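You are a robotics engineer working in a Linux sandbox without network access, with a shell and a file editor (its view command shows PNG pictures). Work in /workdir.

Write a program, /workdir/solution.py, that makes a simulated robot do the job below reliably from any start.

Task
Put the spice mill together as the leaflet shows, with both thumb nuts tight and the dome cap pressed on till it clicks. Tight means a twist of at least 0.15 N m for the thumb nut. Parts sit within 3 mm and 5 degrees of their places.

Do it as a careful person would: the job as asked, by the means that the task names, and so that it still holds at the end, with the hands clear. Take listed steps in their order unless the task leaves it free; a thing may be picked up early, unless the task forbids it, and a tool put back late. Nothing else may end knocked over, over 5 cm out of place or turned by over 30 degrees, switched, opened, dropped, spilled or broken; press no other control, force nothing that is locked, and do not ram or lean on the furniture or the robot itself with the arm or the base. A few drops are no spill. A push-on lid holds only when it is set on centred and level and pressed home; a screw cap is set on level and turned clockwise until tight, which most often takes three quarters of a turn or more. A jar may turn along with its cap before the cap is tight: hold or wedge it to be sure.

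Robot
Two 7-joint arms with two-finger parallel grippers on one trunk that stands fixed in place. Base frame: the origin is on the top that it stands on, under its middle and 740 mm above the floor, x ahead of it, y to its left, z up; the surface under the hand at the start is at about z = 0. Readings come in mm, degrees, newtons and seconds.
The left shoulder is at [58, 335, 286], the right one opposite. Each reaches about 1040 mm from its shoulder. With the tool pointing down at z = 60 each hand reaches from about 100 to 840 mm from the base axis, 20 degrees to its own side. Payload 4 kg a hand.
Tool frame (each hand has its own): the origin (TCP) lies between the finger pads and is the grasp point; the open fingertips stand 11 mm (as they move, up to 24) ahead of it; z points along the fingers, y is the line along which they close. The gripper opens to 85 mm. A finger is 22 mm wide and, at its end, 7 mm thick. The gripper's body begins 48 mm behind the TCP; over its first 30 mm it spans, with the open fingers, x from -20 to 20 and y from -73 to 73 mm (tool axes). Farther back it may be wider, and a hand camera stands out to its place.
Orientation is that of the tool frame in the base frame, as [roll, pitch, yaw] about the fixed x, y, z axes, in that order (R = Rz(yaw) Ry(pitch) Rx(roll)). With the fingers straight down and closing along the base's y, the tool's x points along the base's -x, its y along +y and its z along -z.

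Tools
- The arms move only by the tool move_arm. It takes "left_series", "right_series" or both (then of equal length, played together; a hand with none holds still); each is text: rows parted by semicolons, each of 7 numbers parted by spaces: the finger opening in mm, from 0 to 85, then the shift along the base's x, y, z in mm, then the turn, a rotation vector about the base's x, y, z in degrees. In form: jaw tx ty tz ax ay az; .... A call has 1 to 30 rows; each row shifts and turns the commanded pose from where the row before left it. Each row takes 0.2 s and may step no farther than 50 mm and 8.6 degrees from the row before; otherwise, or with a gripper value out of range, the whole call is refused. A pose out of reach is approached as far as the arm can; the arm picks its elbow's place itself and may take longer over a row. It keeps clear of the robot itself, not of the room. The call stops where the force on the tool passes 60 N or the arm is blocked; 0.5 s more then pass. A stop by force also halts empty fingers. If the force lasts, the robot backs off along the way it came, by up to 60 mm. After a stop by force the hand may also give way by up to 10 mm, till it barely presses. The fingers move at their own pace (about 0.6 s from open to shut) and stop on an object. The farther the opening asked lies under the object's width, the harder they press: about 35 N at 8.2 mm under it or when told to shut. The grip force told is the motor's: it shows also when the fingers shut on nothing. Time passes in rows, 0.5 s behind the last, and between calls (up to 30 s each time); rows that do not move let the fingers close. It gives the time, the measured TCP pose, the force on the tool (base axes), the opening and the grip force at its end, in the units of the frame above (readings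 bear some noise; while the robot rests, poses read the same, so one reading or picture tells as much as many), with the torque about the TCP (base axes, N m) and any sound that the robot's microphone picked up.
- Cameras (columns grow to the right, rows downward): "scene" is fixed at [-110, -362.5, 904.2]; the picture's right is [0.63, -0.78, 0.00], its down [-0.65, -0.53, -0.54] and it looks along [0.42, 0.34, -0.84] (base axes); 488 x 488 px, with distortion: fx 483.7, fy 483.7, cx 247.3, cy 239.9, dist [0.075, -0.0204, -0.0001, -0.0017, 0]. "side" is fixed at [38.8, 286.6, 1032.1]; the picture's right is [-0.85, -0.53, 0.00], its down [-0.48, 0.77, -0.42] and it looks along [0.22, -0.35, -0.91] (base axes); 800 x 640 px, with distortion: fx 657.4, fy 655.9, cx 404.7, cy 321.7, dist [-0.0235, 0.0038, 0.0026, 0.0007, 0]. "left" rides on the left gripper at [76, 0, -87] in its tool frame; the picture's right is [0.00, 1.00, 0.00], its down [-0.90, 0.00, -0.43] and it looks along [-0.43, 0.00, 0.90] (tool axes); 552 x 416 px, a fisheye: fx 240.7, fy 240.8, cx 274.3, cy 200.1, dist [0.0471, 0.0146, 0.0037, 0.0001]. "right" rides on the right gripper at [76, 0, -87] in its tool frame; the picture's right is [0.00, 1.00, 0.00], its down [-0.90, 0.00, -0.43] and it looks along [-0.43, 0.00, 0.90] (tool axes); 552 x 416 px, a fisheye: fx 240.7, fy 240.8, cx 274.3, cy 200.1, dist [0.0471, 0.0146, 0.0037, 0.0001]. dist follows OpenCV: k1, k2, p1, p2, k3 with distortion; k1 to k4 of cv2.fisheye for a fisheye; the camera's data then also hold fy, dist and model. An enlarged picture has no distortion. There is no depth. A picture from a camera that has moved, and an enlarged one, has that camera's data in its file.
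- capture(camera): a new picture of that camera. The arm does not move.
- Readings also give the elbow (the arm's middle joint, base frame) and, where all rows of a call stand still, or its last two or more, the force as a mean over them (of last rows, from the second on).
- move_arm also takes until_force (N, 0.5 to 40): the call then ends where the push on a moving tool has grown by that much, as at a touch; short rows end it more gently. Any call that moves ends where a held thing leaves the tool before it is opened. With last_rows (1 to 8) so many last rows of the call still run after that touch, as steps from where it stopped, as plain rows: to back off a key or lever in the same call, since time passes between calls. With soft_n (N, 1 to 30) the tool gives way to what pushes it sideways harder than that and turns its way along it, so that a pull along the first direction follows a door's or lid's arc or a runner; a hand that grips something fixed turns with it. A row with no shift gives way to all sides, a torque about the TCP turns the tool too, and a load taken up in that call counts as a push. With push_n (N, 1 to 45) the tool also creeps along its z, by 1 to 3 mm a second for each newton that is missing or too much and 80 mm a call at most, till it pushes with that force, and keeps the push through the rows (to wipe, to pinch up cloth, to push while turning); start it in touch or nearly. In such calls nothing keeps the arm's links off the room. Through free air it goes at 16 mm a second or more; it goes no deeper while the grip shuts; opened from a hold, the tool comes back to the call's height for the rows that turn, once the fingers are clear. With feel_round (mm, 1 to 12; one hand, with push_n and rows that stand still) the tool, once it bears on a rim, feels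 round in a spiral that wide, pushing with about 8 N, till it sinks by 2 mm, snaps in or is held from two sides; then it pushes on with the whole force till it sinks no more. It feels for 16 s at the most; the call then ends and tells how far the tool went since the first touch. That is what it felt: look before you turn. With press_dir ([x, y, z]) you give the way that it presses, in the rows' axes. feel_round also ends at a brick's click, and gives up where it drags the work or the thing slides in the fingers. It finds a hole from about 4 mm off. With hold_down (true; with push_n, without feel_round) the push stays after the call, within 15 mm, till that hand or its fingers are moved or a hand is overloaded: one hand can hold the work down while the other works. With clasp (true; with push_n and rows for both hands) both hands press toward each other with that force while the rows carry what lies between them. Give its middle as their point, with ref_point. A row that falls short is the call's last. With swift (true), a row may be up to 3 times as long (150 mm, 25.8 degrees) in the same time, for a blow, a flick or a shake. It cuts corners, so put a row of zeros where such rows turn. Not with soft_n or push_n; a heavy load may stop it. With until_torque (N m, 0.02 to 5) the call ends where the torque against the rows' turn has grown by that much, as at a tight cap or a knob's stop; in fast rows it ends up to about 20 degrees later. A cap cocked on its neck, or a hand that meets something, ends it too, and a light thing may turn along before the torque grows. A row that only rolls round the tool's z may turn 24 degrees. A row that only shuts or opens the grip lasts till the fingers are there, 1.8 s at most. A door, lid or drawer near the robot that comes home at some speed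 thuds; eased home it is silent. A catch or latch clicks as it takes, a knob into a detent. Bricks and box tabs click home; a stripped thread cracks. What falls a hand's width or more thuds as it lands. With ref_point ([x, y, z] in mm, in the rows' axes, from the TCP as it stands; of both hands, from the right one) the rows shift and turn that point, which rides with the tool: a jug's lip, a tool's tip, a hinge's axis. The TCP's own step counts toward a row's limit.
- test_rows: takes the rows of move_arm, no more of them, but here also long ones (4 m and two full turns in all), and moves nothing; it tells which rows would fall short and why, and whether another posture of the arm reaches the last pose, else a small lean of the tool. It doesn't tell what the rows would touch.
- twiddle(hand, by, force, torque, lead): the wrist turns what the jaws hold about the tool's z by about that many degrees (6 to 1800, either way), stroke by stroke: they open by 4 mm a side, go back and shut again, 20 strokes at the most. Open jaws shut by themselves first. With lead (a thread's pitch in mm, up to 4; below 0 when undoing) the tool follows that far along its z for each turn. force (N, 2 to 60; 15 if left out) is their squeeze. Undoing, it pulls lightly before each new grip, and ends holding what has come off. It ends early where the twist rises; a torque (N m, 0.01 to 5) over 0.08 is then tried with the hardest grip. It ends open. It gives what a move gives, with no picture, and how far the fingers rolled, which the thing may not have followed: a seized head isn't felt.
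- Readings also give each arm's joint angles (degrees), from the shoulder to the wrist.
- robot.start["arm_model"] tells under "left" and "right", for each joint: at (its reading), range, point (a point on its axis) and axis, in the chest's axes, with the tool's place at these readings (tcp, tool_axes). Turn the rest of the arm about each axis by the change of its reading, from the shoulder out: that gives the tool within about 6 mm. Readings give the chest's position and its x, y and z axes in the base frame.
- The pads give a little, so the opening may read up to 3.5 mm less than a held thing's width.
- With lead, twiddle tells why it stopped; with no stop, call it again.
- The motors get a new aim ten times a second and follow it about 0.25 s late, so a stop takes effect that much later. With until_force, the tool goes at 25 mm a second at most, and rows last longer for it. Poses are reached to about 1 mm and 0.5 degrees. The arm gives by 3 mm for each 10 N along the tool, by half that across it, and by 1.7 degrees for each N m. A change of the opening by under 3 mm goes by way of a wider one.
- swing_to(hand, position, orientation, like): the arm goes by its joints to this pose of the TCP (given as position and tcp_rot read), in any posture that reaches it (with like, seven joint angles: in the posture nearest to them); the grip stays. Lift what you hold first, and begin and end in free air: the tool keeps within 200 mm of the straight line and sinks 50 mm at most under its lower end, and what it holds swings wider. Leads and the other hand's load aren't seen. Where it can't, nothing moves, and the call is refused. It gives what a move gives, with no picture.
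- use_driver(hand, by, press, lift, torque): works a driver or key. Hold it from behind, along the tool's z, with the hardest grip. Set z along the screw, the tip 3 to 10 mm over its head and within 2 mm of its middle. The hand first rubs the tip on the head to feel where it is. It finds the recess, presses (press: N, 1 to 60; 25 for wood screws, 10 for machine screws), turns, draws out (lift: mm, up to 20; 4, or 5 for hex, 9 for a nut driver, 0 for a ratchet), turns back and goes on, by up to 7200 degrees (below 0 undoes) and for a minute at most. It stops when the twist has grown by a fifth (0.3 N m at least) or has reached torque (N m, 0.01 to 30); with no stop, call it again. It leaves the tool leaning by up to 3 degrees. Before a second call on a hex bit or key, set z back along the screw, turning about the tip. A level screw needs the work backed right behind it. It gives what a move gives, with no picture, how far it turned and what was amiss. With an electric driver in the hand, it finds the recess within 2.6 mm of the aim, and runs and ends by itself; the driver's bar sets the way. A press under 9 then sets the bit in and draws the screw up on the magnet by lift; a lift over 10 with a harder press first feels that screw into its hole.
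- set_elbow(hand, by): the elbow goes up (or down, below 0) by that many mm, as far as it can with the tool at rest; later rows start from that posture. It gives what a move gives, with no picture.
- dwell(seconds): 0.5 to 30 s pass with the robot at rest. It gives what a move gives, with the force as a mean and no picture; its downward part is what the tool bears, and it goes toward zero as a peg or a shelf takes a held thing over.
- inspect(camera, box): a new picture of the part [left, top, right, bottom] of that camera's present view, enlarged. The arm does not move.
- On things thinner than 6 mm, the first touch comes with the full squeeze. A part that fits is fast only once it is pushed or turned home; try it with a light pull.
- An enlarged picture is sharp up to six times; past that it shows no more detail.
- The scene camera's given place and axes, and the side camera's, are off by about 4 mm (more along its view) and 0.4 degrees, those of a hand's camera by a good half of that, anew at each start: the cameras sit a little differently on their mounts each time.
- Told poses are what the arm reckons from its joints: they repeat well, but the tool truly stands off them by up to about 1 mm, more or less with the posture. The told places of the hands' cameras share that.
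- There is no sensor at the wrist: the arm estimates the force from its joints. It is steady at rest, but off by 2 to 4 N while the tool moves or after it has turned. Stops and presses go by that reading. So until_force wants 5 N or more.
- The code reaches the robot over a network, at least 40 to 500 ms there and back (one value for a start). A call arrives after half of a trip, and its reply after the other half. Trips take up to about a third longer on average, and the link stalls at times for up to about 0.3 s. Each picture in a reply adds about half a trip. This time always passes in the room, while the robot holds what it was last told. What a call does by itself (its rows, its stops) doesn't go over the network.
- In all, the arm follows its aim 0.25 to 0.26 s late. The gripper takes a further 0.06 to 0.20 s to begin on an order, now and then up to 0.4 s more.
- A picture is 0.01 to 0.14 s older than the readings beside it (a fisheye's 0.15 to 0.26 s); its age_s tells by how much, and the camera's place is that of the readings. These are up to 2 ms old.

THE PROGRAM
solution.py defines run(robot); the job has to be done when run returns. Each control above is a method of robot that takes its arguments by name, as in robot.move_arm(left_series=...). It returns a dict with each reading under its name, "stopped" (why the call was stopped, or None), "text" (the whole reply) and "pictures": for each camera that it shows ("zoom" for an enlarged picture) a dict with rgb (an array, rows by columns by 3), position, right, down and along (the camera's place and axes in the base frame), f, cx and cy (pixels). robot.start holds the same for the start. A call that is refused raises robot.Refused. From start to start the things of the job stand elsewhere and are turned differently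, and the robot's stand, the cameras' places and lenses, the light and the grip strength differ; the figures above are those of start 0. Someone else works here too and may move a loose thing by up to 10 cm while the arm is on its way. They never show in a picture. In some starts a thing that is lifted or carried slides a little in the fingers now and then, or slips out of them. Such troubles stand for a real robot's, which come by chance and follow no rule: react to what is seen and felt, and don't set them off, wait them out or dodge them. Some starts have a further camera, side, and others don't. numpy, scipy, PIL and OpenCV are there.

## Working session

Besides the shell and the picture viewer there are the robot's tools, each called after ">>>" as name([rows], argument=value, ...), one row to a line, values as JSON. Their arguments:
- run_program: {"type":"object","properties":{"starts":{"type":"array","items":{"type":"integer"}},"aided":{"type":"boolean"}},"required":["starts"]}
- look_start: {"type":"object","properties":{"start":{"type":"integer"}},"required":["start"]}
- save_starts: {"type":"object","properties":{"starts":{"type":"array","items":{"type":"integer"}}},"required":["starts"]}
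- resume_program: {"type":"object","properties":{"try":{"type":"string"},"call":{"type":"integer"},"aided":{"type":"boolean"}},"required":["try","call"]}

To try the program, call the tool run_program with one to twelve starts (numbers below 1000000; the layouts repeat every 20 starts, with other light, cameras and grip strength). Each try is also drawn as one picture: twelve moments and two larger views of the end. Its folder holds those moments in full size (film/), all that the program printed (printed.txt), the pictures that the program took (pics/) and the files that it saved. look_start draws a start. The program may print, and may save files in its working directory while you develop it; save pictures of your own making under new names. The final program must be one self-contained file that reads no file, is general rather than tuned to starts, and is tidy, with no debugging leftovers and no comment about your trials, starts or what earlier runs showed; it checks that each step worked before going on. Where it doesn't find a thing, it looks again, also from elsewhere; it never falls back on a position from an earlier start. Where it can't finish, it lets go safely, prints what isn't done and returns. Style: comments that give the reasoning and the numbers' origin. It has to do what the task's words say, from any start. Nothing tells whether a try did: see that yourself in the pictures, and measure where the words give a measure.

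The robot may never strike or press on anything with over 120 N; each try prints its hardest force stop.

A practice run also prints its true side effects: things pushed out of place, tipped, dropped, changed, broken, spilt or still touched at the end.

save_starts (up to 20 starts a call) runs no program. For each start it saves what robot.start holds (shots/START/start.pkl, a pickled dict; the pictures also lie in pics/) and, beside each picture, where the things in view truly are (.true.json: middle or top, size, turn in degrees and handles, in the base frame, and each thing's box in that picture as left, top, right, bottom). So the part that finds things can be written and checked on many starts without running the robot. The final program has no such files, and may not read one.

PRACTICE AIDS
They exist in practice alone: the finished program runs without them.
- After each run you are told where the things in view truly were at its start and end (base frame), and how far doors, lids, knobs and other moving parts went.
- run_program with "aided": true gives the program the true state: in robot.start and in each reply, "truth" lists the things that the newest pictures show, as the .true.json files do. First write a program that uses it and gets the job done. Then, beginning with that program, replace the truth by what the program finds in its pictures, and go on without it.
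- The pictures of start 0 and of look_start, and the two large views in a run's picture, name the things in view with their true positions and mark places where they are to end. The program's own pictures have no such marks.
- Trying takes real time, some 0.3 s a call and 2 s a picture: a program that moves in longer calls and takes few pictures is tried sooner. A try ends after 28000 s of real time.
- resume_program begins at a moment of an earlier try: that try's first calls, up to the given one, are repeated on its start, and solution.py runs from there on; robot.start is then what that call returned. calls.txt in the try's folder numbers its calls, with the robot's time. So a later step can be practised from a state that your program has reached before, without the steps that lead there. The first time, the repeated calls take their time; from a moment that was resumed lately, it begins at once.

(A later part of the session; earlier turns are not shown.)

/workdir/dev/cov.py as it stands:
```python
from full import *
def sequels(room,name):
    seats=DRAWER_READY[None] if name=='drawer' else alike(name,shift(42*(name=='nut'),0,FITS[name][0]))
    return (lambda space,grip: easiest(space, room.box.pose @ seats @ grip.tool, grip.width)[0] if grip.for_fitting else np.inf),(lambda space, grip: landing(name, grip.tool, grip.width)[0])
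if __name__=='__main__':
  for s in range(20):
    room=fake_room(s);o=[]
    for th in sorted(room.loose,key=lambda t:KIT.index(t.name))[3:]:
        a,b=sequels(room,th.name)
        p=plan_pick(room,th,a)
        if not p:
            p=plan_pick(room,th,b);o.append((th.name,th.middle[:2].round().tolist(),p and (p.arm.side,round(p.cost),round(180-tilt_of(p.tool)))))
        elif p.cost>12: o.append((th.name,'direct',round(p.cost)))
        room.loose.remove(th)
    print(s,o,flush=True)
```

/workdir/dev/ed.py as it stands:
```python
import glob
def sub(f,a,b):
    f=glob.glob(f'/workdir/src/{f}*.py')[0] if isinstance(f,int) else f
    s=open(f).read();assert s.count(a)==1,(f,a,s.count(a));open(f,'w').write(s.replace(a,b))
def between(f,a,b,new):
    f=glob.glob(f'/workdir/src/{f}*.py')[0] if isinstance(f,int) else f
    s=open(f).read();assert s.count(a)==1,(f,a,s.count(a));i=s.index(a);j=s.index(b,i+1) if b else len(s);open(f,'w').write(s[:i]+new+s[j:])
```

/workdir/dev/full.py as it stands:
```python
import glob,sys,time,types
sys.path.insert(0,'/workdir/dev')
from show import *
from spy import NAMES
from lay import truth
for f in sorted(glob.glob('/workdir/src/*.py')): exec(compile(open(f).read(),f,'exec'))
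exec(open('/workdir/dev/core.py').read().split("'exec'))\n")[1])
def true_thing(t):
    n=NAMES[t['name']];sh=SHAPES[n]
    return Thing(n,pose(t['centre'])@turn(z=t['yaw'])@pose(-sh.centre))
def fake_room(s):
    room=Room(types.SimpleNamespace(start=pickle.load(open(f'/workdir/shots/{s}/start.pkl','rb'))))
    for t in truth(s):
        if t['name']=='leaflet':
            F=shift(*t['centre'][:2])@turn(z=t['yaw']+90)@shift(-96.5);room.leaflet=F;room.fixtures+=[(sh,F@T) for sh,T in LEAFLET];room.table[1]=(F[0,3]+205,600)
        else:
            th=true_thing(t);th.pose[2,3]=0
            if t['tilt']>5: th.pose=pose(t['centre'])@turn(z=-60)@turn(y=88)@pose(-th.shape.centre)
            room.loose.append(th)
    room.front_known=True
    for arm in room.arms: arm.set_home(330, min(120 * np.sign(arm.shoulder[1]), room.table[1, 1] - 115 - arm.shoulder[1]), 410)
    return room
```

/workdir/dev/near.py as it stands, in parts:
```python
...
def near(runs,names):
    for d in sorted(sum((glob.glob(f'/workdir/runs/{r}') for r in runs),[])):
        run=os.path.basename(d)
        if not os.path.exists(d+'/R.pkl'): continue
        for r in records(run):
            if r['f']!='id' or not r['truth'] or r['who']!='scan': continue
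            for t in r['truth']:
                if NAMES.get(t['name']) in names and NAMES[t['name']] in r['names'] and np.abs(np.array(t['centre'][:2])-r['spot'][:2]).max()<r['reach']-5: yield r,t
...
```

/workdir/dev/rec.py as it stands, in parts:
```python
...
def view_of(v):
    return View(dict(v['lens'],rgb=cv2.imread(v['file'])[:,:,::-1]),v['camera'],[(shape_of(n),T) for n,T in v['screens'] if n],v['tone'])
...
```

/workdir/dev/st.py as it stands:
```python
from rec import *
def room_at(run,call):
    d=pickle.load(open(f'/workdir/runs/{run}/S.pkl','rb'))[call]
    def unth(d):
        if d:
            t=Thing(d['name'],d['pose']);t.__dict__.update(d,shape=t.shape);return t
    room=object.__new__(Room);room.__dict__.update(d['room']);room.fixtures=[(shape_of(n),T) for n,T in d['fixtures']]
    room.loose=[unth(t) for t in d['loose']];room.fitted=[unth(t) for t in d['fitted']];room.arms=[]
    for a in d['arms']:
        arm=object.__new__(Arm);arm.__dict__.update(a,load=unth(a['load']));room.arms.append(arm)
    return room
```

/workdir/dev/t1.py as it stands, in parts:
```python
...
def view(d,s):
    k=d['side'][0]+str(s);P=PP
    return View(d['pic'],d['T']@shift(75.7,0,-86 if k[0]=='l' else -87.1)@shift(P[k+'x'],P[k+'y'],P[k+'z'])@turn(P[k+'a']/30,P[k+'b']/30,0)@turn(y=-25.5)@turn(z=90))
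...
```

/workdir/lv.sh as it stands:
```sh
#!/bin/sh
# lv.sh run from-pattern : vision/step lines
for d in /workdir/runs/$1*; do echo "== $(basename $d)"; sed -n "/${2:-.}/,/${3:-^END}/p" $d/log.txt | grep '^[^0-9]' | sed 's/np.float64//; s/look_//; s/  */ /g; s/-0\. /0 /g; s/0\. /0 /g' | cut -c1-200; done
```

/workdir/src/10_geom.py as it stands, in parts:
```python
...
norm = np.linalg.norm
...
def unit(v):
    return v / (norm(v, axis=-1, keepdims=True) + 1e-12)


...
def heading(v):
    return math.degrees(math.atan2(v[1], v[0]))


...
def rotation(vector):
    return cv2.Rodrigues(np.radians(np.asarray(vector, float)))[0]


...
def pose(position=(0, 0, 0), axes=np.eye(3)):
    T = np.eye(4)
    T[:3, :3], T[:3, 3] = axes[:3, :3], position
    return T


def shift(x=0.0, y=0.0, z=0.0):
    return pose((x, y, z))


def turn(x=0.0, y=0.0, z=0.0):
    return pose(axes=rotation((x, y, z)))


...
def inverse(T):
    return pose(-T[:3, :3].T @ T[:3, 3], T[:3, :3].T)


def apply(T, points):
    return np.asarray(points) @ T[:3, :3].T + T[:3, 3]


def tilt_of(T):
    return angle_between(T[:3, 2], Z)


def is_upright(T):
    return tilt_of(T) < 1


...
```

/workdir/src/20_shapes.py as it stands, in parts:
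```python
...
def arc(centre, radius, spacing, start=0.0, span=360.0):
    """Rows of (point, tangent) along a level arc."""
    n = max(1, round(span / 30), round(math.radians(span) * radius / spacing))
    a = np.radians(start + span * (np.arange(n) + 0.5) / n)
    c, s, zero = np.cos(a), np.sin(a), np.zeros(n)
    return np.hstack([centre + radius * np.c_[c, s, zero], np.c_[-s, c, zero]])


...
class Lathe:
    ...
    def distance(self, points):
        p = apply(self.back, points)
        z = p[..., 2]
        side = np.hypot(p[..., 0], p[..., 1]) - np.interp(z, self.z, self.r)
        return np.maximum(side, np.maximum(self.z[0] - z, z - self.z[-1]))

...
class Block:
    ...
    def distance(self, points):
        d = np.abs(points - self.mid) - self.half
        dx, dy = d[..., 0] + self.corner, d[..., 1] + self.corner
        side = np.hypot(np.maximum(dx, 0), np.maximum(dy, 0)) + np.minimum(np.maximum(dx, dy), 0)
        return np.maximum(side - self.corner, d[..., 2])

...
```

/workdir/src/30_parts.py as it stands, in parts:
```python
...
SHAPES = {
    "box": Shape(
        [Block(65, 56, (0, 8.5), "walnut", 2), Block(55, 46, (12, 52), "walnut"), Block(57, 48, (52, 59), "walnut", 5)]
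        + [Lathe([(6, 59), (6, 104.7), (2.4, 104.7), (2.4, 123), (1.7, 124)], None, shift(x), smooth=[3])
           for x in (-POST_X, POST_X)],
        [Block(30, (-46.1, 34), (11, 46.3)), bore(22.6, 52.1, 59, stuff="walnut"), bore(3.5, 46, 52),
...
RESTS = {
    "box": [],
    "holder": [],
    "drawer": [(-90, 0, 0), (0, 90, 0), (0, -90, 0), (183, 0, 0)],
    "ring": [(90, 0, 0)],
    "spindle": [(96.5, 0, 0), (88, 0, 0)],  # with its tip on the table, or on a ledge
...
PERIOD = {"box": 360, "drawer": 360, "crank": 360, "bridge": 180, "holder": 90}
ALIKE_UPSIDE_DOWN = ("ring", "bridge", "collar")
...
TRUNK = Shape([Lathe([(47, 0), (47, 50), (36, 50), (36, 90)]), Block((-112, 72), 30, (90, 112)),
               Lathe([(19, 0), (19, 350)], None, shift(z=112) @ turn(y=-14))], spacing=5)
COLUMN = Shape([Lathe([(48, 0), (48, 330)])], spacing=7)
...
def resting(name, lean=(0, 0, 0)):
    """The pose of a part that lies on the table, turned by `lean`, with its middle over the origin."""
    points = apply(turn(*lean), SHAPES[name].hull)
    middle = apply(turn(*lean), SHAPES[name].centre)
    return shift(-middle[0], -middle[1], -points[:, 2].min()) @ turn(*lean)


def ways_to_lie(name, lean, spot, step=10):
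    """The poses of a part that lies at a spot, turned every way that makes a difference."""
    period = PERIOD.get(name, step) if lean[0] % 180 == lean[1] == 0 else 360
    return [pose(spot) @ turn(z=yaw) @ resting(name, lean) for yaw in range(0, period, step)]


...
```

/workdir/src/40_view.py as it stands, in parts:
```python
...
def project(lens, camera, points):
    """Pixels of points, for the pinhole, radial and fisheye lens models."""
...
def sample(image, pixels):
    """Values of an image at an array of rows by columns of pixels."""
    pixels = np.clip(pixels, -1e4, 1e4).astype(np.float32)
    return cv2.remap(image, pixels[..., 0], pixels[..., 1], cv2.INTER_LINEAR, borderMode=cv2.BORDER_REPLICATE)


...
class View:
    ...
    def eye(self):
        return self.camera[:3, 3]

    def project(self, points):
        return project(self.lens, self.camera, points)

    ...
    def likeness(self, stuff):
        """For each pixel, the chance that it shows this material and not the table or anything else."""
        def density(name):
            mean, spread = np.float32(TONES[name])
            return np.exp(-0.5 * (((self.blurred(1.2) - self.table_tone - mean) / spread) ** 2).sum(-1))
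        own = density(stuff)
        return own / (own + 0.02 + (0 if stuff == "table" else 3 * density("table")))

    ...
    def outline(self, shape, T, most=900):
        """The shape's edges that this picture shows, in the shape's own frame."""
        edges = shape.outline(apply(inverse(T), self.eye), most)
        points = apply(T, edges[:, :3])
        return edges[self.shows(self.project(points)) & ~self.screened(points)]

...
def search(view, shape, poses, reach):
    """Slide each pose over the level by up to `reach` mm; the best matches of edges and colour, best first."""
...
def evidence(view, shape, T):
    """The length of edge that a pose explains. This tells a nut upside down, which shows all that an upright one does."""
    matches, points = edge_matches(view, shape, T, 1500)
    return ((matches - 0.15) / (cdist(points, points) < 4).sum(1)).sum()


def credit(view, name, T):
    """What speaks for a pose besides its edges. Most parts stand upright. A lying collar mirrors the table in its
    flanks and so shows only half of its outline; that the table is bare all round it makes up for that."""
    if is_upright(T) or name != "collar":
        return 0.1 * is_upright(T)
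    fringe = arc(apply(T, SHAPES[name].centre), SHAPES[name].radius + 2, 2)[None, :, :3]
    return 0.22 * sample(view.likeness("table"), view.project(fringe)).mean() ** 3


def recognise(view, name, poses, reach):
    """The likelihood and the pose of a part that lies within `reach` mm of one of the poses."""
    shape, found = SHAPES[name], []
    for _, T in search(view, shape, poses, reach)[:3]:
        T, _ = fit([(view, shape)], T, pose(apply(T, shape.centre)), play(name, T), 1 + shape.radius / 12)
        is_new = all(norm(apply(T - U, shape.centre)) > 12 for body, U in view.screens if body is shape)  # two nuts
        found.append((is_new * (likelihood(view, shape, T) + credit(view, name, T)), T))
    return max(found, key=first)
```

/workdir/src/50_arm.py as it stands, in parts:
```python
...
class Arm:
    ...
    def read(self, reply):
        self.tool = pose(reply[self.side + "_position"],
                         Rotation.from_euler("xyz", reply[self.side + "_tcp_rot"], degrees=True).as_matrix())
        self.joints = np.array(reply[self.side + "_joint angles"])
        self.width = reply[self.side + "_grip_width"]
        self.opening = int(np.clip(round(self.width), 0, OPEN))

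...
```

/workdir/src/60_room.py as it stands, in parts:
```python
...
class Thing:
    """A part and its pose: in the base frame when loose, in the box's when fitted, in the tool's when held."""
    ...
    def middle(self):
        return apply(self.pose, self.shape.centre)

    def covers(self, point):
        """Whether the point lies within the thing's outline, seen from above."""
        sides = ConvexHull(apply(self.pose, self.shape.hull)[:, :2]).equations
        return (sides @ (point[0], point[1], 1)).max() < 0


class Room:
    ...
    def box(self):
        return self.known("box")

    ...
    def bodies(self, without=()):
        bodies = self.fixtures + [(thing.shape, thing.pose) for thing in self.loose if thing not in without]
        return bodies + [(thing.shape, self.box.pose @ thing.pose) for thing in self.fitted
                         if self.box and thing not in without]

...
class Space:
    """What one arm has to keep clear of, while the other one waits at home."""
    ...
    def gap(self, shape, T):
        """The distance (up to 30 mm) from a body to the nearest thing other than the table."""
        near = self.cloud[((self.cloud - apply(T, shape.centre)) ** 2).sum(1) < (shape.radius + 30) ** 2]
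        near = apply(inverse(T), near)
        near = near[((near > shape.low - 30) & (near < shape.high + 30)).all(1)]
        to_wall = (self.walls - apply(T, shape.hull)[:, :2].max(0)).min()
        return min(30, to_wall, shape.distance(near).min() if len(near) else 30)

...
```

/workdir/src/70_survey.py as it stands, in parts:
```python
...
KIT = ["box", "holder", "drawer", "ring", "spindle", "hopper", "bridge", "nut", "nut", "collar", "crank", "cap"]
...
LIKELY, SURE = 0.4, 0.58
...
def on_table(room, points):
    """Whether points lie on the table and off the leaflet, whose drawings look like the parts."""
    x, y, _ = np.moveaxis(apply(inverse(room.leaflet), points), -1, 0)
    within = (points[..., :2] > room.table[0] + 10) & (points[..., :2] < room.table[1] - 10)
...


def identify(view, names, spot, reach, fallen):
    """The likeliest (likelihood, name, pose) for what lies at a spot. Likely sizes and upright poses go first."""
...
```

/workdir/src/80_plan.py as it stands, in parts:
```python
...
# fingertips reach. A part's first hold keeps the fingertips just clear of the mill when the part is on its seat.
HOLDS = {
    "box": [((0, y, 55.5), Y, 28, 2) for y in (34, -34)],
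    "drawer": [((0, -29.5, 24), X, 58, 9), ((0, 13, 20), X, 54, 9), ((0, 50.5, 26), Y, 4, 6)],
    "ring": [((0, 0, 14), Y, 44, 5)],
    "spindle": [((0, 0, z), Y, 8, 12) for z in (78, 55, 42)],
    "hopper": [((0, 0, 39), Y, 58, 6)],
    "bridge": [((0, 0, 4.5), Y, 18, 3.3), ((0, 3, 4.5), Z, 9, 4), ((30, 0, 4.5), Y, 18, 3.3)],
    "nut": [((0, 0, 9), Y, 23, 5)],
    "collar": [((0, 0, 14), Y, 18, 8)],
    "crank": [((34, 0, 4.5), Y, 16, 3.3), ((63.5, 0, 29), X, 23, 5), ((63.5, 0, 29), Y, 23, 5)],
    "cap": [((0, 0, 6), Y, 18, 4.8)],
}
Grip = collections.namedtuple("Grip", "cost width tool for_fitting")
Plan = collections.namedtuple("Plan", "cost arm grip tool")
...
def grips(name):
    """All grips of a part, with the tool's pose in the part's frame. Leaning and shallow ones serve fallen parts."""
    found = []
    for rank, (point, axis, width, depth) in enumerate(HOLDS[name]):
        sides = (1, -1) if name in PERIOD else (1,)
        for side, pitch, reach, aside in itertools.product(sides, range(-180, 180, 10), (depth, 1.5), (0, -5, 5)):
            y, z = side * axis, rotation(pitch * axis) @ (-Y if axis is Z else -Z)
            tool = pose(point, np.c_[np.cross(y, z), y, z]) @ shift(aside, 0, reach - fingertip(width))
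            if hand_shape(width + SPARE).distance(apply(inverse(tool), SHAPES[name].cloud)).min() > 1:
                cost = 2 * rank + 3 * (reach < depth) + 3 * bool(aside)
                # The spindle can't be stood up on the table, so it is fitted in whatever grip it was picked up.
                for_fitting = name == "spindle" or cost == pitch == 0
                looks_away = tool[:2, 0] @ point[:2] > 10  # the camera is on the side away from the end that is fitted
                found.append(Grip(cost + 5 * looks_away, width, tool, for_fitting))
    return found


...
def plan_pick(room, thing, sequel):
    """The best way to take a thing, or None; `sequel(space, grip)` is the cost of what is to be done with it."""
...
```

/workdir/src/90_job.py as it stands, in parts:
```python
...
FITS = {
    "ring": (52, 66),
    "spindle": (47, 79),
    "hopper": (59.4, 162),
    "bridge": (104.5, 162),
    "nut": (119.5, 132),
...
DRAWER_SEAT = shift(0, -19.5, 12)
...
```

```bash
cd /workdir/dev; cat > q.py <<'E'
from st import *
room=room_at('035_start5',253)
for t in room.loose: print(t.name,t.middle.round(),round(heading(t.pose[:3,0])),round(tilt_of(t.pose)))
E
python q.py; cd ..; ./lv.sh 035_start18 "juggle cap call 666" "juggle cap call 760" | grep -v "ID.* 0\.[012]" | head -40;  ./lv.sh 035_start7 "juggle cap call 195" "juggle collar" | grep -v "ID.* 0\.[012]" | head -40
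```

```text
box [191. 104.  62.] -15 0
holder [390. 251.   8.] 0 0
crank [406. 165.  11.] -161 83
ring [415.  93.  10.] 0 0
bridge [307.  11.   5.] 31 0
hopper [270. -52.  23.] 0 0
spindle [199. -62.   8.] 167 94
drawer [ 182. -200.   17.] 130 179
cap [222. -81.   9.] 45 90
== 035_start18
STEP juggle cap call 666
> survey cap
 ID [ 456.25 -220 ] 21.25 True 0.56 cap 87 2.2s err[ 0.8 0.7 -0.4] yaw-62 tilt85
 ID [ 456.25 -220 ] 21.25 True 0.62 cap 86 2.3s err[ 0.5 0.4 -0.4] yaw-62 tilt85
 PLAN cap [ 458.54 -218.56 8.55] None 0.0s
 PLAN cap [ 458.54 -218.56 8.55] ('right', (19.1), 'tilt', 26, 'grip', np.int64(3)) 0.5s
 REC down_at cap 0.52 [0 0.14 0.12] err[ 0.5 0.6 -0.4] yaw-62 tilt85
 ID [ 458.52 -218.39] 8 True 0.67 cap 86 0.9s err[ 0.4 0.5 -0.5] yaw-62 tilt85
 FIT again_at cap 1 0.96 [ 0 -0.05 -0.02] [ 0.6 -1. -0.2] err[ 0.5 0.6 -0.4] yaw-62 tilt85
 FIT again_at cap 2 0.92 [0.05 0.04 0.08] [-0.3 0.4 0.1] err[ 0.6 0.6 -0.3] yaw-62 tilt85
> set_down
> survey cap
 ID [200 -60.] 22.5 True 0.65 cap 0 1.8s err[ -0.9 -1.5 -14.4] yaw35 tilt0
 PLAN cap [199.05 -62.5 8.55] ('left', (0.0), 'tilt', 0, 'grip', np.int64(0)) 0.1s
 REC down_at cap 0.43 [0.93 2.55 0 ] err[ 0 1.1 -14.4] yaw35 tilt0
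 ID [199.98 -59.94] 8 True 0.5 cap 0 0.9s err[ 0.8 0.7 -14.4] yaw35 tilt0
 FIT again_at cap 1 0.63 [ 0.73 -0.4 0 ] [0 0 -0.] err[ 0.7 0.7 -14.4] yaw35 tilt0
 FIT again_at cap 1 0.62 [ 0.07 -0.1 0 ] [0 0 -0.] err[ 0.7 0.7 -14.4] yaw35 tilt0
 FIT again_at cap 1 0.63 [ 0.08 -0.11 0 ] [0 0 -0.] err[ 0.7 0.7 -14.4] yaw35 tilt0
 FIT again_at cap 1 0.66 [ 0.1 -0.08 0 ] [0 0 -0.] err[ 0.8 0.7 -14.4] yaw35 tilt0
 FIT again_at cap 2 0.56 [ 0.12 0.34 -0.33] [ 0 0 -0.] err[ 0.8 1. -14.8] yaw35 tilt0
PRINT Trying to juggle cap: the cap wasn't between the fingers.
> recover
STEP juggle cap call 706
> survey cap
 ID [ 222.5 -237.5] 50.0 True 0.31 cap 89 1.8s err[ 23.9 -182.2 -13.9] yaw35 tilt0
 ID [ 221.25 -218.75] 56.25 True 0.34 ring 88 2.2s err[ 27.5 -300.9 12. ] yaw-15 tilt0
 ID [ 210 -235.] 37.5 True 0.41 cap 117 1.5s err[ 13.5 -139.7 -13.8] yaw35 tilt0
 ID [ 220 -228.75] 48.75 True 0.32 ring 88 1.7s err[ 29.1 -296.1 12. ] yaw-15 tilt0
PRINT Trying to juggle cap: the cap is nowhere to be seen.
> recover
STEP juggle cap call 744
> survey cap
 ID [195. -63.75] 27.5 True 0.64 cap 0 1.9s err[ -8.9 -5.6 -14.4] yaw35 tilt0
 PLAN cap [192.06 -65.59 8.55] ('left', (0.1), 'tilt', 0, 'grip', np.int64(0)) 0.1s
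 REC down_at cap 0.40 [8.7 5.15 0 ] err[ -0.2 -0.4 -14.4] yaw35 tilt0
 ID [200.76 -60.44] 8 True 0.52 cap 0 0.8s err[ -0.6 -0.5 -14.4] yaw35 tilt0
 FIT again_at cap 1 0.69 [-0.32 -0.02 0 ] [0 0 -0.] err[ -0.6 -0.5 -14.4] yaw35 tilt0
 FIT again_at cap 1 0.69 [0 0.3 0 ] [0 0 -0.] err[ -0.5 -0.4 -14.4] yaw35 tilt0
== 035_start7
STEP juggle cap call 195
> survey cap
 ID [ 271.25 -247.5 ] 21.25 True 0.44 cap 124 5.0s err[ 1.6 2.2 -0.1] yaw-148 tilt85
 ID [ 443.75 -295. ] 21.25 True 0.4 spindle 0 3.8s err[ 265. -574.5 46. ] yaw-33 tilt97
 ID [ 446.25 -296.25] 21.25 True 0.36 collar 90 4.2s err[1.2 0.7 0.4] yaw51 tilt90
 ID [ 437.5 -293.75] 22.5 True 0.38 collar 91 4.5s err[ 1.2 -0.1 0 ] yaw51 tilt90
 ID [ 265. -247.5] 22.5 True 0.56 cap 87 4.3s err[ 0.6 -0.8 -0.8] yaw-148 tilt85
 PLAN cap [ 274.18 -247.33 9.12] None 0.0s
 PLAN cap [ 274.18 -247.33 9.12] ('right', (65.8), 'tilt', 12, 'grip', np.int64(0)) 0.7s
 REC down_at cap 0.29 [ 0.49 -0.16 0.08] err[ 3.4 2.5 -0.1] yaw-148 tilt85
PRINT Trying to juggle cap: the cap isn't where it was.
> recover
STEP juggle cap call 215
> survey cap
 ID [ 445. -296.25] 21.25 True 0.38 spindle 0 3.8s err[ 267.3 -571. 46. ] yaw-33 tilt97
 ID [ 270 -248.75] 21.25 True 0.46 cap 121 4.0s err[3.2 2.8 0 ] yaw-148 tilt85
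 ID [ 446.25 -296.25] 21.25 True 0.36 collar 90 4.0s err[1.4 1. 0.3] yaw51 tilt90
 ID [ 437.5 -293.75] 22.5 True 0.38 collar 91 4.3s err[ 1.3 -0.1 -0.1] yaw51 tilt90
 ID [ 265. -247.5] 22.5 True 0.56 cap 87 4.1s err[ 0.8 -0.5 -0.9] yaw-148 tilt85
 PLAN cap [ 272.2 -249.83 8.81] None 0.0s
 PLAN cap [ 272.2 -249.83 8.81] ('left', (40.8), 'tilt', 28, 'grip', np.int64(6)) 0.5s
 REC down_at cap 0.29 [-1.74 -0.61 0.35] err[-0.6 -0.3 0.3] yaw-148 tilt85
PRINT Trying to juggle cap: the cap isn't where it was.
> recover
STEP juggle cap call 234
> survey cap
 ID [ 271.25 -247.5 ] 21.25 True 0.48 cap 92 3.6s err[ 1.2 0.6 -0.3] yaw-148 tilt85
 ID [ 446.25 -295. ] 21.25 True 0.39 spindle 0 3.8s err[ 267. -570.8 46. ] yaw-33 tilt97
 ID [ 446.25 -296.25] 21.25 True 0.35 collar 90 4.2s err[0.7 0.8 0.5] yaw51 tilt90
 ID [ 437.5 -292.5] 22.5 True 0.38 collar 91 4.0s err[ 1.5 0.3 -0.1] yaw51 tilt90
 ID [ 266.25 -247.5 ] 23.75 True 0.56 cap 87 3.9s err[ 0.9 -0.2 -0.9] yaw-148 tilt85
 PLAN cap [ 272.22 -249.42 8.73] None 0.0s
 PLAN cap [ 272.22 -249.42 8.73] ('left', (30.4), 'tilt', 22, 'grip', np.int64(3)) 0.4s
 REC down_at cap 0.25 [-2.1 -0.46 0.36] err[-0.6 -0.2 0.1] yaw-148 tilt85
PRINT Trying to juggle cap: the cap isn't where it was.
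> recover
STEP juggle cap call 256
> survey cap
 ID [ 270 -248.75] 21.25 True 0.48 cap 92 4.0s err[ 0.9 0.3 -0.2] yaw-148 tilt85
```

```bash
cd /workdir; python - <<'E'
import glob,re
for f in sorted(glob.glob('runs/0*/log.txt')):
    L=open(f).read().split('\n')
    for i,l in enumerate(L):
        if l.startswith('PRINT') and 'slipped' in l:
            mv=[x for x in L[max(0,i-25):i] if re.match(r'\d+ (mo|sw)',x)]
            g=[k for k,x in enumerate(mv) if re.search(r'w[\d.]+/[1-9]\d',x)]
            pos=lambda x:re.search(r' t(\d+) (\S+)',x).groups()
            nm=l.split('the ')[-2].split()[0]
            land=next((x for x in L[i:i+150] if re.match(r'  (PLAN %s)'%nm,x)),'')
            tl=next((x for x in L[i:i+150] if re.match(r'  (REC look_down_at %s)'%nm,x)),'')
            print(f[5:-8],nm,'grip',g and pos(mv[g[0]]),'slip',pos(mv[-1]),land[7:38],tl[-8:])
E
```

```text
017_start18 drawer grip ('101', '117.1,-168.5,32.7') slip ('106', '282.3,-36.2,148.1') drawer [274.21 -77.28  18.  ] ( 98 tilt0
032_start1 nut grip ('506', '179.2,-10.2,185') slip ('541', '343.7,-39.8,63') nut [ 26.89 -85.04   7.1 ] ('le 24 tilt0
032_start14 bridge grip ('334', '349.6,-22.2,181.7') slip ('381', '406.6,109.7,139.9') bridge [429.06 167.61   4.6 ] ( 01 tilt0
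032_start18 bridge grip ('329', '377.4,104.8,175.4') slip ('376', '502.2,354.8,139.2') bridge [549.23 474.96   4.6 ] (  tilt180
032_start18 bridge grip ('376', '502.2,354.8,139.2') slip ('408', '500.2,318.7,132.2') bridge [501.89 387.39   4.6 ] ( 54 tilt0
032_start18 bridge grip ('405', '548.7,476.6,61.4') slip ('438', '501.8,388.1,62')  
033_start6 hopper grip ('489', '350.4,-42.9,174.1') slip ('525', '401.7,299.2,87.9') hopper [402.13 299.68  22.6 ] ( 11 tilt0
034_start18 nut grip ('719', '126.7,-64.1,28.2') slip ('724', '272.1,39.9,95.2') nut [222.6   -0.39   7.1 ] ('le 9 tilt39
034_start18 nut grip ('779', '339.2,168.8,172.9') slip ('790', '377.3,64.6,145.1') nut [78.62 -9.13  7.1 ] None 0.  tilt180
034_start2 nut grip ('694', '102.2,-228.7,27') slip ('695', '102.7,-228.2,62.5') nut [ 101.18 -238.25    7.1 ] N 71 tilt0
034_start2 nut grip ('782', '290.2,-269.3,28.6') slip ('786', '245,-169.3,181.4') nut [ 270.7 -225.9    7.1] ('le 31 tilt0
034_start2 cap grip ('1220', '183.3,-284.1,25.9') slip ('1222', '183.9,-284.4,60.8') cap [ 191.12 -252.88    8.55] (  tilt180
035_start14 cap grip ('121', '225,-90.6,28') slip ('150', '76.3,-99.6,68.7') cap [ 57.15 -97.88   8.55] ('le 32 tilt0
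035_start14 cap grip ('716', '200.3,-148.8,61.2') slip ('753', '199.2,26.6,71.4') cap [189.08  18.64   8.55] ('ri 78 tilt0
035_start18 collar grip ('142', '456.6,0.8,24.9') slip ('175', '476.9,109.9,66.1') collar [501.06 123.34   8.69] N 5 tilt90
035_start7 spindle grip ('2159', '168.4,280.4,29.1') slip ('2165', '286.5,271.3,59.4') spindle [312.79 258.57  15.19]  
```

```bash
cd /workdir/dev; python - <<'E'
from ed import *
between(40,'def credit(view','def recognise(view','''def credit(view, name, T):
    """What speaks for a pose besides its edges: most parts stand upright.

    A small one that lies mirrors the table in its flanks, the steel collar most, and so shows less of its outline.
    Bare table all round it makes up for that.
    """
    shape = SHAPES[name]
    if is_upright(T) or shape.radius > 20:
        return 0.1 * is_upright(T)
    fringe = view.project(arc(apply(T, shape.centre), shape.radius + 2, 2)[None, :, :3])
    return (0.22 if name == "collar" else 0.1) * sample(view.likeness("table"), fringe).mean() ** 3


''')
between(80,'HOLDS = {','Grip = coll','''HOLDS = {
    "box": [((0, y, 55.5), Y, 28, 2) for y in (34, -34)],
    "drawer": [((0, -29.5, 24), X, 58, 9), ((0, 13, 20), X, 54, 9), ((0, 50.5, 26), Y, 4, 6)],
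    "ring": [((0, 0, 14), Y, 44, 5), ((0, 10, 10), Z, 20, 4)],
    "spindle": [((0, 0, z), Y, 8, 12) for z in (78, 55, 42)],
    "hopper": [((0, 0, 39), Y, 58, 6), ((0, 17, 22.5), Z, 45, 4)],
    "bridge": [((0, 0, 4.5), Y, 18, 3.3), ((0, 3, 4.5), Z, 9, 4), ((30, 0, 4.5), Y, 18, 3.3)],
    "nut": [((0, 0, 9), Y, 23, 5), ((0, 0, 7), Z, 14, 5)],
    "collar": [((0, 0, 14), Y, 18, 8), ((0, 0, 11), Z, 22, 4)],
    "crank": [((34, 0, 4.5), Y, 16, 3.3), ((63.5, 0, 29), X, 23, 5), ((63.5, 0, 29), Y, 23, 5)],
    "cap": [((0, 0, 6), Y, 18, 4.8), ((0, 0, 8.5), Z, 17, 4)],
}
''')
sub(80,'''        sides = (1, -1) if name in PERIOD else (1,)
        for side, pitch, reach, aside in itertools.product(sides, range(-180, 180, 10), (depth, 1.5), (0, -5, 5)):
''','''        # Grips that differ only by a turn about a round part's axis count as one.
        sides = (1, -1) if name in PERIOD or axis is Z else (1,)
        pitches = range(-180, 180, 10) if name in PERIOD or axis is not Z else (0,)
        for side, pitch, reach, aside in itertools.product(sides, pitches, (depth, 1.5), (0, -5, 5)):
''')
E
cat > cov3.py <<'E'
from cov import *
# dropped parts that slide or roll till they touch something: how often is there no plan?
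SEAT={'drawer':DRAWER_SEAT}
def cases(seed,T_=200):
  rng=np.random.default_rng(seed);t0=time.time()
  while time.time()-t0<T_:
    s=rng.integers(20);room=fake_room(s)
    order=sorted(room.loose,key=lambda t:KIT.index(t.name))[2:];nx=-42
    for th in order:
        T0=th.pose;sp=Space(room,room.arms[0],[th]);ok=False
        rests=[(0,0,0)]*(th.name!='spindle')+RESTS[th.name];lean=rests[rng.integers(len(rests))]
        for _ in range(30):
            u=rng.uniform();spot=(u*th.middle+(1-u)*room.box.middle+rng.normal(0,40,3))*(1,1,0)
            T=pose(spot)@turn(z=rng.uniform(0,360))@resting(th.name,lean)
            if sp.gap(th.shape,T)<3 or any(o.covers(spot) for o in room.loose if o is not th) or cdist([spot[:2]],sp.columns+[np.zeros(2)]).min()<50: continue
            way=unit(np.cross(T[:3,2],Z)) if th.name not in PERIOD and 30<lean[0]<130 else rotation(rng.uniform(0,360)*Z)@X
            d=0
            while d<150 and (g:=sp.gap(th.shape,pose(d*way)@T))>1: d+=max(0.5,g-1)
            if d<150 and on_table(room,apply(pose(d*way)@T,th.shape.centre)): ok=True;break
        if ok:
            th.pose=pose(d*way)@T
            by=min(room.bodies([th]),key=lambda b:th.shape.distance(apply(inverse(th.pose)@b[1],b[0].cloud)).min())[0]
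            yield s,room,th,lean,next((n for n,v in SHAPES.items() if v is by),'col' if by is COLUMN else 'trunk' if by is TRUNK else 'leaf')
        room.loose.remove(th);room.fitted.append(Thing(th.name,DRAWER_SEAT if th.name=='drawer' else shift(nx*(th.name=='nut'),0,FITS[th.name][0])))
        if th.name=='nut': nx=42
if __name__=='__main__':
  N=collections.Counter();B=collections.defaultdict(list)
  for s,room,th,lean,by in cases(int(sys.argv[1])):
    N[th.name,lean]+=1
    if not plan_pick(room,th,sequels(room,th.name)[1]): B[th.name,lean].append(by+('+' if 'plan_push' in globals() and plan_push(room,th) else ''))
  for k in sorted(N): print(k,N[k],B[k])
E
(timeout 550 python cov3.py 1 > /tmp/c1.txt &) ; timeout 550 python cov3.py 2; sleep 15; cat /tmp/c1.txt
```

```text
('bridge', (0, 0, 0)) 3 []
('bridge', (90, 0, 0)) 6 ['holder']
('cap', (0, 0, 0)) 2 []
('cap', (90, 0, 0)) 4 ['leaf']
('cap', (125, 0, 0)) 2 ['box', 'leaf']
('cap', (180, 0, 0)) 1 ['col']
('collar', (0, 0, 0)) 2 []
('collar', (90, 0, 0)) 7 []
('crank', (-82, 0, 0)) 5 ['box', 'leaf', 'box']
('crank', (0, 0, 0)) 2 ['col']
('crank', (82, 0, 0)) 2 []
('drawer', (-90, 0, 0)) 1 []
('drawer', (0, -90, 0)) 3 ['box', 'box']
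('drawer', (183, 0, 0)) 5 []
('hopper', (0, 0, 0)) 2 []
('hopper', (90, 0, 0)) 4 []
('hopper', (180, 0, 0)) 3 []
('nut', (0, 0, 0)) 6 []
('nut', (40, 0, 0)) 2 ['crank', 'box']
('nut', (90, 0, 0)) 5 ['col']
('nut', (180, 0, 0)) 5 ['box']
('ring', (0, 0, 0)) 4 []
('ring', (90, 0, 0)) 5 []
('spindle', (88, 0, 0)) 4 []
('spindle', (96.5, 0, 0)) 5 ['hopper']
('bridge', (0, 0, 0)) 3 ['leaf']
('bridge', (90, 0, 0)) 4 ['leaf', 'holder']
('cap', (90, 0, 0)) 2 []
('cap', (125, 0, 0)) 2 ['leaf', 'box']
('cap', (180, 0, 0)) 3 []
('collar', (0, 0, 0)) 4 []
('collar', (90, 0, 0)) 3 ['col']
('crank', (-82, 0, 0)) 2 []
('crank', (82, 0, 0)) 5 ['cap']
('drawer', (-90, 0, 0)) 2 []
('drawer', (0, -90, 0)) 2 ['box']
('drawer', (0, 0, 0)) 1 []
('drawer', (0, 90, 0)) 2 ['cap', 'bridge']
('hopper', (0, 0, 0)) 4 []
('hopper', (90, 0, 0)) 2 ['col']
('hopper', (180, 0, 0)) 1 []
('nut', (0, 0, 0)) 2 []
('nut', (40, 0, 0)) 5 ['box', 'crank', 'crank', 'box']
('nut', (90, 0, 0)) 1 []
('nut', (180, 0, 0)) 6 ['box', 'trunk', 'box']
('ring', (0, 0, 0)) 5 []
('ring', (90, 0, 0)) 2 ['trunk']
('spindle', (88, 0, 0)) 4 ['col']
('spindle', (96.5, 0, 0)) 3 ['box']
```

```bash
cd /workdir; ./lv.sh 035_start0 "juggle drawer call 874" "juggle drawer call 963" | grep -E "PLAN.*\(|REC|PRINT" | head -12;  ./lv.sh 035_start5 "juggle drawer call 658" "juggle drawer call 8" | grep -E "PLAN.*\(|REC|PRINT|ID.*drawer" | head -16; ./lv.sh 035_start14 "juggle hopper call 993" "juggle drawer" | grep -E "PLAN.*\(|REC|PRINT|ID.*hopper" | head -36
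```

```text
 PLAN drawer [437. -47.41 17.7 ] ('left', (4.0), 'tilt', 0, 'grip', np.int64(4)) 0.1s
 REC down_at drawer 0.71 [-1.95 -0.15 0 ] err[-1. -0.6 -0.3] yaw121 tilt0
 PLAN drawer [409.54 -90.18 17.7 ] ('left', (1.7), 'tilt', 0, 'grip', np.int64(0)) 0.1s
 REC down_at drawer 0.70 [-0.22 0.26 0 ] err[-0.7 0.1 -0.3] yaw120 tilt0
 PLAN drawer [410.79 -91.31 17.7 ] ('left', (0.0), 'tilt', 0, 'grip', np.int64(0)) 0.1s
 REC down_at drawer 0.72 [ 0.31 1.12 0 ] err[ 0.1 0.8 -0.3] yaw-135 tilt0
 PLAN drawer [410.15 -90.93 17.7 ] ('left', (0.0), 'tilt', 0, 'grip', np.int64(0)) 0.1s
 REC down_at drawer 0.70 [ 0.3 0.9 0 ] err[ 0.5 1. -0.3] yaw-135 tilt0
 PLAN drawer [410.24 -90.92 17.7 ] ('left', (0.0), 'tilt', 0, 'grip', np.int64(0)) 0.1s
 REC down_at drawer 0.72 [-0.22 0.73 0 ] err[ 0 0.8 -0.3] yaw-135 tilt0
PRINT Trying to juggle drawer: the drawer can't be gripped where it lies.
 PLAN drawer [ 182.17 -199.75 16.63] ('left', (124.3), 'tilt', 1, 'grip', np.int64(0)) 0.3s
 REC down_at drawer 0.70 [-2.76 0.1 0.62] err[-1.2 -0.2 -0.8] yaw-49 tilt0
 ID [ 342.5 -271.25] 100.0 True 0.71 drawer 0 1.8s err[ 1.8 0.6 -0.3] yaw-165 tilt0
 PLAN drawer [ 291.82 -269.42 17.7 ] ('left', (0.4), 'tilt', 0, 'grip', np.int64(0)) 0.1s
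 REC down_at drawer 0.67 [-1.85 -0.16 0 ] err[0 0.4 -0.3] yaw-165 tilt0
 ID [385. 60.] 67.5 True 0.61 drawer 0 2.0s err[ -0.8 1.2 -19.3] yaw-139 tilt20
 PLAN drawer [383.17 57.16 17.7 ] ('right', (4.0), 'tilt', 0, 'grip', np.int64(4)) 0.1s
 REC down_at drawer 0.52 [ 4.01 -1.84 0 ] err[ 3.2 -0.7 -19.3] yaw-139 tilt20
PRINT Trying to juggle drawer: the drawer isn't where it was.
 ID [386.25 55. ] 70.0 True 0.46 drawer 173 3.3s err[ 1.1 4.9 -20.4] yaw-139 tilt20
 ID [383.75 48.75] 66.25 True 0.49 drawer 0 3.1s err[ -4.9 -3.7 -19.3] yaw-139 tilt20
 ID [372.5 42.5] 55.0 True 0.58 drawer 176 2.1s err[ -5.4 3.2 -20.7] yaw-139 tilt20
 PLAN drawer [378.59 59.24 16.26] ('left', (88.5), 'tilt', 16, 'grip', np.int64(6)) 0.6s
 REC down_at drawer 0.69 [ 7.63 -4.71 0.82] err[ 1.7 -1.4 -19.9] yaw-139 tilt20
 ID [433.75 26.25] 53.75 True 0.6 drawer 172 2.0s err[-0.7 0.5 -2.4] yaw8 tilt172
 PLAN drawer [410.25 30.48 17.57] ('right', (78.5), 'tilt', 12, 'grip', np.int64(2)) 0.3s
 PLAN hopper [583.02 301.5 20.23] ('left', (123.1), 'tilt', 1, 'grip', np.int64(3)) 0.1s
 REC down_at hopper 0.95 [ 0.79 -0.5 0.69] 
 ID [437.5 271.25] 45.0 True 0.69 hopper 179 1.1s 
 PLAN hopper [440.71 270.62 21.45] ('right', (84.0), 'tilt', 20, 'grip', np.int64(6)) 0.1s
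 REC down_at hopper 0.64 [ 0.92 -0.31 -1.47] 
 ID [427.5 281.25] 45.0 True 0.62 hopper 92 3.1s 
 PLAN hopper [434.53 278.88 29.9 ] ('right', (19.1), 'tilt', 32, 'grip', np.int64(0)) 0.6s
 REC down_at hopper 0.51 [ 4.7 -2.09 2.31] 
PRINT Trying to juggle hopper: the hopper wasn't between the fingers.
 ID [427.5 278.75] 45.0 True 0.61 hopper 92 3.2s 
 PLAN hopper [434.29 277.93 29.75] ('right', (20.4), 'tilt', 32, 'grip', np.int64(0)) 0.5s
 REC down_at hopper 0.58 [5.74 8.78 0.37] 
 ID [420 253.75] 51.25 True 0.39 hopper 175 5.9s 
 ID [417.5 253.75] 51.25 True 0.4 hopper 178 5.4s 
 PLAN hopper [420.72 248.27 22.54] ('left', (81.1), 'tilt', 18, 'grip', np.int64(3)) 0.1s
 REC down_at hopper 0.47 [ 2.05 -3.26 1.65] 
 ID [433.75 273.75] 48.75 True 0.6 hopper 91 0.9s 
 PLAN hopper [440.16 273.92 29.04] ('left', (18.0), 'tilt', 31, 'grip', np.int64(0)) 0.5s
 REC down_at hopper 0.45 [ 2.72 -5.5 -0.09] 
PRINT Trying to juggle hopper: the hopper isn't where it was.
 ID [433.75 273.75] 48.75 True 0.6 hopper 91 0.9s 
 PLAN hopper [439.88 273.71 29. ] ('left', (20.3), 'tilt', 31, 'grip', np.int64(0)) 0.4s
 REC down_at hopper 0.45 [ 3.65 -4.95 -0.24] 
 ID [478.75 292.5 ] 45.0 True 0.9 hopper 90 0.8s 
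 PLAN hopper [482.17 288.5 27.03] ('left', (18.1), 'tilt', 20, 'grip', np.int64(0)) 0.6s
 REC down_at hopper 0.91 [ 0.84 -0.18 0.09] 
 ID [282.5 265. ] 45.0 True 0.97 hopper 0 0.6s 
 PLAN hopper [289.23 264.79 22.6 ] ('right', (0.5), 'tilt', 0, 'grip', np.int64(0)) 0.1s
 REC down_at hopper 0.91 [ 1.18 -0.51 0 ] 
```

```bash
cd /workdir/dev; cat > reg.py <<'E'
from near import *
cnt=collections.Counter();N=collections.Counter();t0=time.time()
for r,t in near(sys.argv[1].split(','),sys.argv[2].split(',')):
    name=NAMES[t['name']];key=(r['run'],name,tuple(np.array(t['centre'])//30));cnt[key]+=1
    if cnt[key]>int(sys.argv[3]) or r['reach']>SHAPES[name].radius*1.5+15 or t['centre'][2]>SHAPES[name].radius: continue
    v=view_of(r['views'][0]);s,n,T=identify(v,r['names'],r['spot'],r['reach'],True)
    tl=tilt_of(T);ok=n==name and norm(apply(T,SHAPES[n].centre)-t['centre'])<6 and (abs(tl-t['tilt'])<15 or name in ALIKE_UPSIDE_DOWN and abs(180-tl-t['tilt'])<15)
    N[name,ok]+=1
    if not ok or s<LIKELY: print(r['run'],r['views'][0]['n'],name,t['tilt'],'->',n,round(tl),'%.2f'%s,np.round(apply(T,SHAPES[n].centre)-t['centre']),'away %.0f'%norm((v.eye-r['spot'])[:2]),'h %.0f'%v.eye[2],flush=True)
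    if time.time()-t0>500: break
print(sorted(N.items()))
E
(timeout 570 python reg.py '03[2-5]*' nut,cap 1 > /tmp/c1.txt &) ; timeout 570 python reg.py '03[2-5]*' drawer,collar,spindle,hopper 1; sleep 5; cat /tmp/c1.txt
```

```text
033_start4 165 spindle 97 -> spindle 90 0.45 [ 1. -2.  7.] away 68 h 402
033_start8 32 drawer 0 -> drawer 179 0.62 [ 0. -1. -1.] away 263 h 406
035_start0 237 drawer 10 -> drawer 176 0.60 [-1.  1. -7.] away 243 h 406
035_start14 299 spindle 96 -> bridge 86 0.45 [ 4.  3. -0.] away 64 h 406
035_start18 45 drawer 0 -> drawer 176 0.63 [ 5. -2. -1.] away 311 h 406
035_start18 518 drawer 8 -> drawer 0 0.57 [-2.  0. -6.] away 251 h 406
035_start5 210 hopper 0 -> bridge 0 0.60 [ 37.  63. -17.] away 213 h 407
035_start5 215 drawer 0 -> drawer 179 0.62 [ 1. -1. -1.] away 269 h 407
035_start5 703 drawer 20 -> hopper 0 0.84 [-51.  45. -14.] away 97 h 404
035_start7 182 drawer 0 -> drawer 178 0.67 [ 2.  0. -1.] away 267 h 405
035_start7 848 spindle 96 -> bridge 0 0.99 [-13. -51.  -4.] away 46 h 409
[(('collar', True), 29), (('drawer', False), 7), (('drawer', True), 30), (('hopper', False), 1), (('hopper', True), 30), (('spindle', np.False_), 3), (('spindle', True), 24)]
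[(('cap', True), 42), (('nut', True), 70)]
```

```bash
cd /workdir/dev; cat > reg2.py <<'E'
from near import *
cnt=collections.Counter()
for r,t in near(sys.argv[1].split(','),sys.argv[2].split(',')):
    name=NAMES[t['name']];key=(r['run'],name,tuple(np.array(t['centre'])//30),t['tilt']//30);cnt[key]+=1
    if cnt[key]>1 or r['reach']>SHAPES[name].radius*1.5+15 or t['centre'][2]>SHAPES[name].radius: continue
    v=view_of(r['views'][0]);o=[]
    for lean in [(0,0,0)]+RESTS[name]:
        s,T=recognise(v,name,ways_to_lie(name,lean,r['spot']),r['reach']);o.append((s,evidence(v,SHAPES[name],T),round(tilt_of(T))))
    if t['tilt']>5 or sorted(o)[-1][0]-sorted(o)[-2][0]<0.25: print(r['run'],r['views'][0]['n'],name,t['tilt'],' '.join('%.2f/%.0f/%d'%x for x in o),'away %.0f'%norm((v.eye-r['spot'])[:2]),flush=True)
E
(timeout 570 python reg2.py '03[2-5]*' hopper > /tmp/c1.txt &) ; timeout 570 python reg2.py '03[2-5]*' drawer; sleep 5; cat /tmp/c1.txt
```

```text
032_start1 35 drawer 0 0.73/35/0 0.43/6/93 0.00/4/90 0.00/5/90 0.62/26/179 away 265
032_start14 45 drawer 0 0.65/47/0 0.37/11/86 0.37/12/96 0.31/6/94 0.47/26/175 away 225
032_start4 32 drawer 0 0.73/49/0 0.42/8/92 0.37/6/90 0.40/6/91 0.69/38/174 away 286
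033_start19 31 drawer 0 0.73/53/0 0.46/12/87 0.35/5/90 0.36/8/90 0.56/25/175 away 250
033_start3 50 drawer 0 0.71/53/0 0.55/19/89 0.38/11/91 0.41/5/87 0.61/27/177 away 83
033_start4 32 drawer 0 0.74/48/0 0.46/9/92 0.39/4/92 0.37/7/91 0.69/38/174 away 286
033_start5 48 drawer 0 0.74/47/0 0.53/12/87 0.36/-5/92 0.49/6/91 0.65/25/180 away 50
033_start6 40 drawer 0 0.75/59/0 0.47/15/86 0.49/14/96 0.43/18/84 0.67/37/175 away 107
033_start8 32 drawer 0 0.56/34/0 0.34/13/92 0.26/3/87 0.26/-3/89 0.62/38/179 away 263
033_start8 87 drawer 0 0.71/52/0 0.46/12/89 0.37/13/91 0.40/6/93 0.65/33/174 away 73
034_start0 41 drawer 0 0.65/36/0 0.45/8/90 0.41/5/89 0.43/5/90 0.61/29/174 away 196
034_start10 27 drawer 0 0.68/56/0 0.32/5/92 0.35/18/89 0.46/24/89 0.53/34/176 away 184
034_start16 26 drawer 0 0.67/40/0 0.59/9/87 0.45/11/84 0.00/1/93 0.57/20/179 away 115
034_start16 92 drawer 0 0.74/52/0 0.39/4/90 0.34/6/89 0.37/8/92 0.67/32/176 away 77
034_start18 45 drawer 0 0.56/29/0 0.36/15/89 0.35/6/90 0.35/0/91 0.63/29/178 away 313
034_start2 26 drawer 0 0.70/44/0 0.77/12/90 0.52/6/90 0.52/6/90 0.50/17/173 away 28
034_start9 31 drawer 0 0.72/65/0 0.34/13/89 0.33/14/96 0.31/12/89 0.64/42/178 away 222
035_start0 41 drawer 0 0.65/36/0 0.47/8/89 0.41/5/88 0.42/9/89 0.61/28/175 away 196
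035_start0 237 drawer 10 0.58/37/0 0.43/14/84 0.34/12/87 0.24/5/86 0.60/39/176 away 243
035_start0 860 drawer 0 0.74/51/0 0.49/19/86 0.37/11/90 0.37/12/90 0.64/37/172 away 112
035_start0 895 drawer 0 0.71/52/0 0.51/18/88 0.41/16/91 0.40/4/90 0.64/37/173 away 77
035_start0 913 drawer 0 0.74/52/0 0.63/8/91 0.47/2/91 0.44/0/90 0.71/32/178 away 69
035_start14 45 drawer 0 0.65/46/0 0.37/11/86 0.31/-1/89 0.26/0/91 0.55/27/179 away 225
035_start14 225 drawer 0 0.62/36/0 0.47/7/88 0.41/6/89 0.39/8/94 0.65/34/172 away 223
035_start18 45 drawer 0 0.56/26/0 0.37/17/87 0.40/7/90 0.32/-3/86 0.63/30/176 away 311
035_start18 260 drawer 0 0.68/56/0 0.35/12/90 0.48/26/97 0.48/26/93 0.53/30/177 away 210
035_start18 518 drawer 8 0.57/41/0 0.37/13/90 0.32/15/93 0.35/22/90 0.42/25/171 away 251
035_start5 45 drawer 0 0.72/47/0 0.42/9/87 0.42/3/88 0.40/2/92 0.63/25/180 away 49
035_start5 215 drawer 0 0.56/34/0 0.38/16/91 0.28/4/89 0.26/-1/89 0.62/38/179 away 269
035_start5 681 drawer 0 0.71/59/0 0.55/17/87 0.27/7/91 0.33/9/93 0.51/24/178 away 22
035_start5 703 drawer 20 0.57/24/0 0.47/6/92 0.46/8/92 0.39/2/91 0.51/18/176 away 97
035_start5 746 drawer 172 0.40/6/0 0.60/11/91 0.35/2/91 0.34/5/91 0.58/26/172 away 122
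035_start5 872 drawer 176 0.43/13/0 0.41/2/85 0.29/-7/94 0.32/4/85 0.54/29/175 away 109
035_start7 27 drawer 0 0.69/51/0 0.44/15/90 0.40/12/88 0.39/10/89 0.67/38/178 away 107
035_start7 182 drawer 0 0.57/28/0 0.39/10/93 0.35/4/88 0.36/-1/91 0.67/31/178 away 267
035_start7 810 drawer 0 0.66/47/0 0.52/19/89 0.35/10/88 0.36/3/88 0.61/31/179 away 117
035_start7 891 drawer 0 0.70/52/0 0.37/9/88 0.35/18/91 0.41/15/91 0.54/32/178 away 271
035_start14 342 hopper 180 0.63/33/0 0.32/8/90 0.82/65/179 away 150
```

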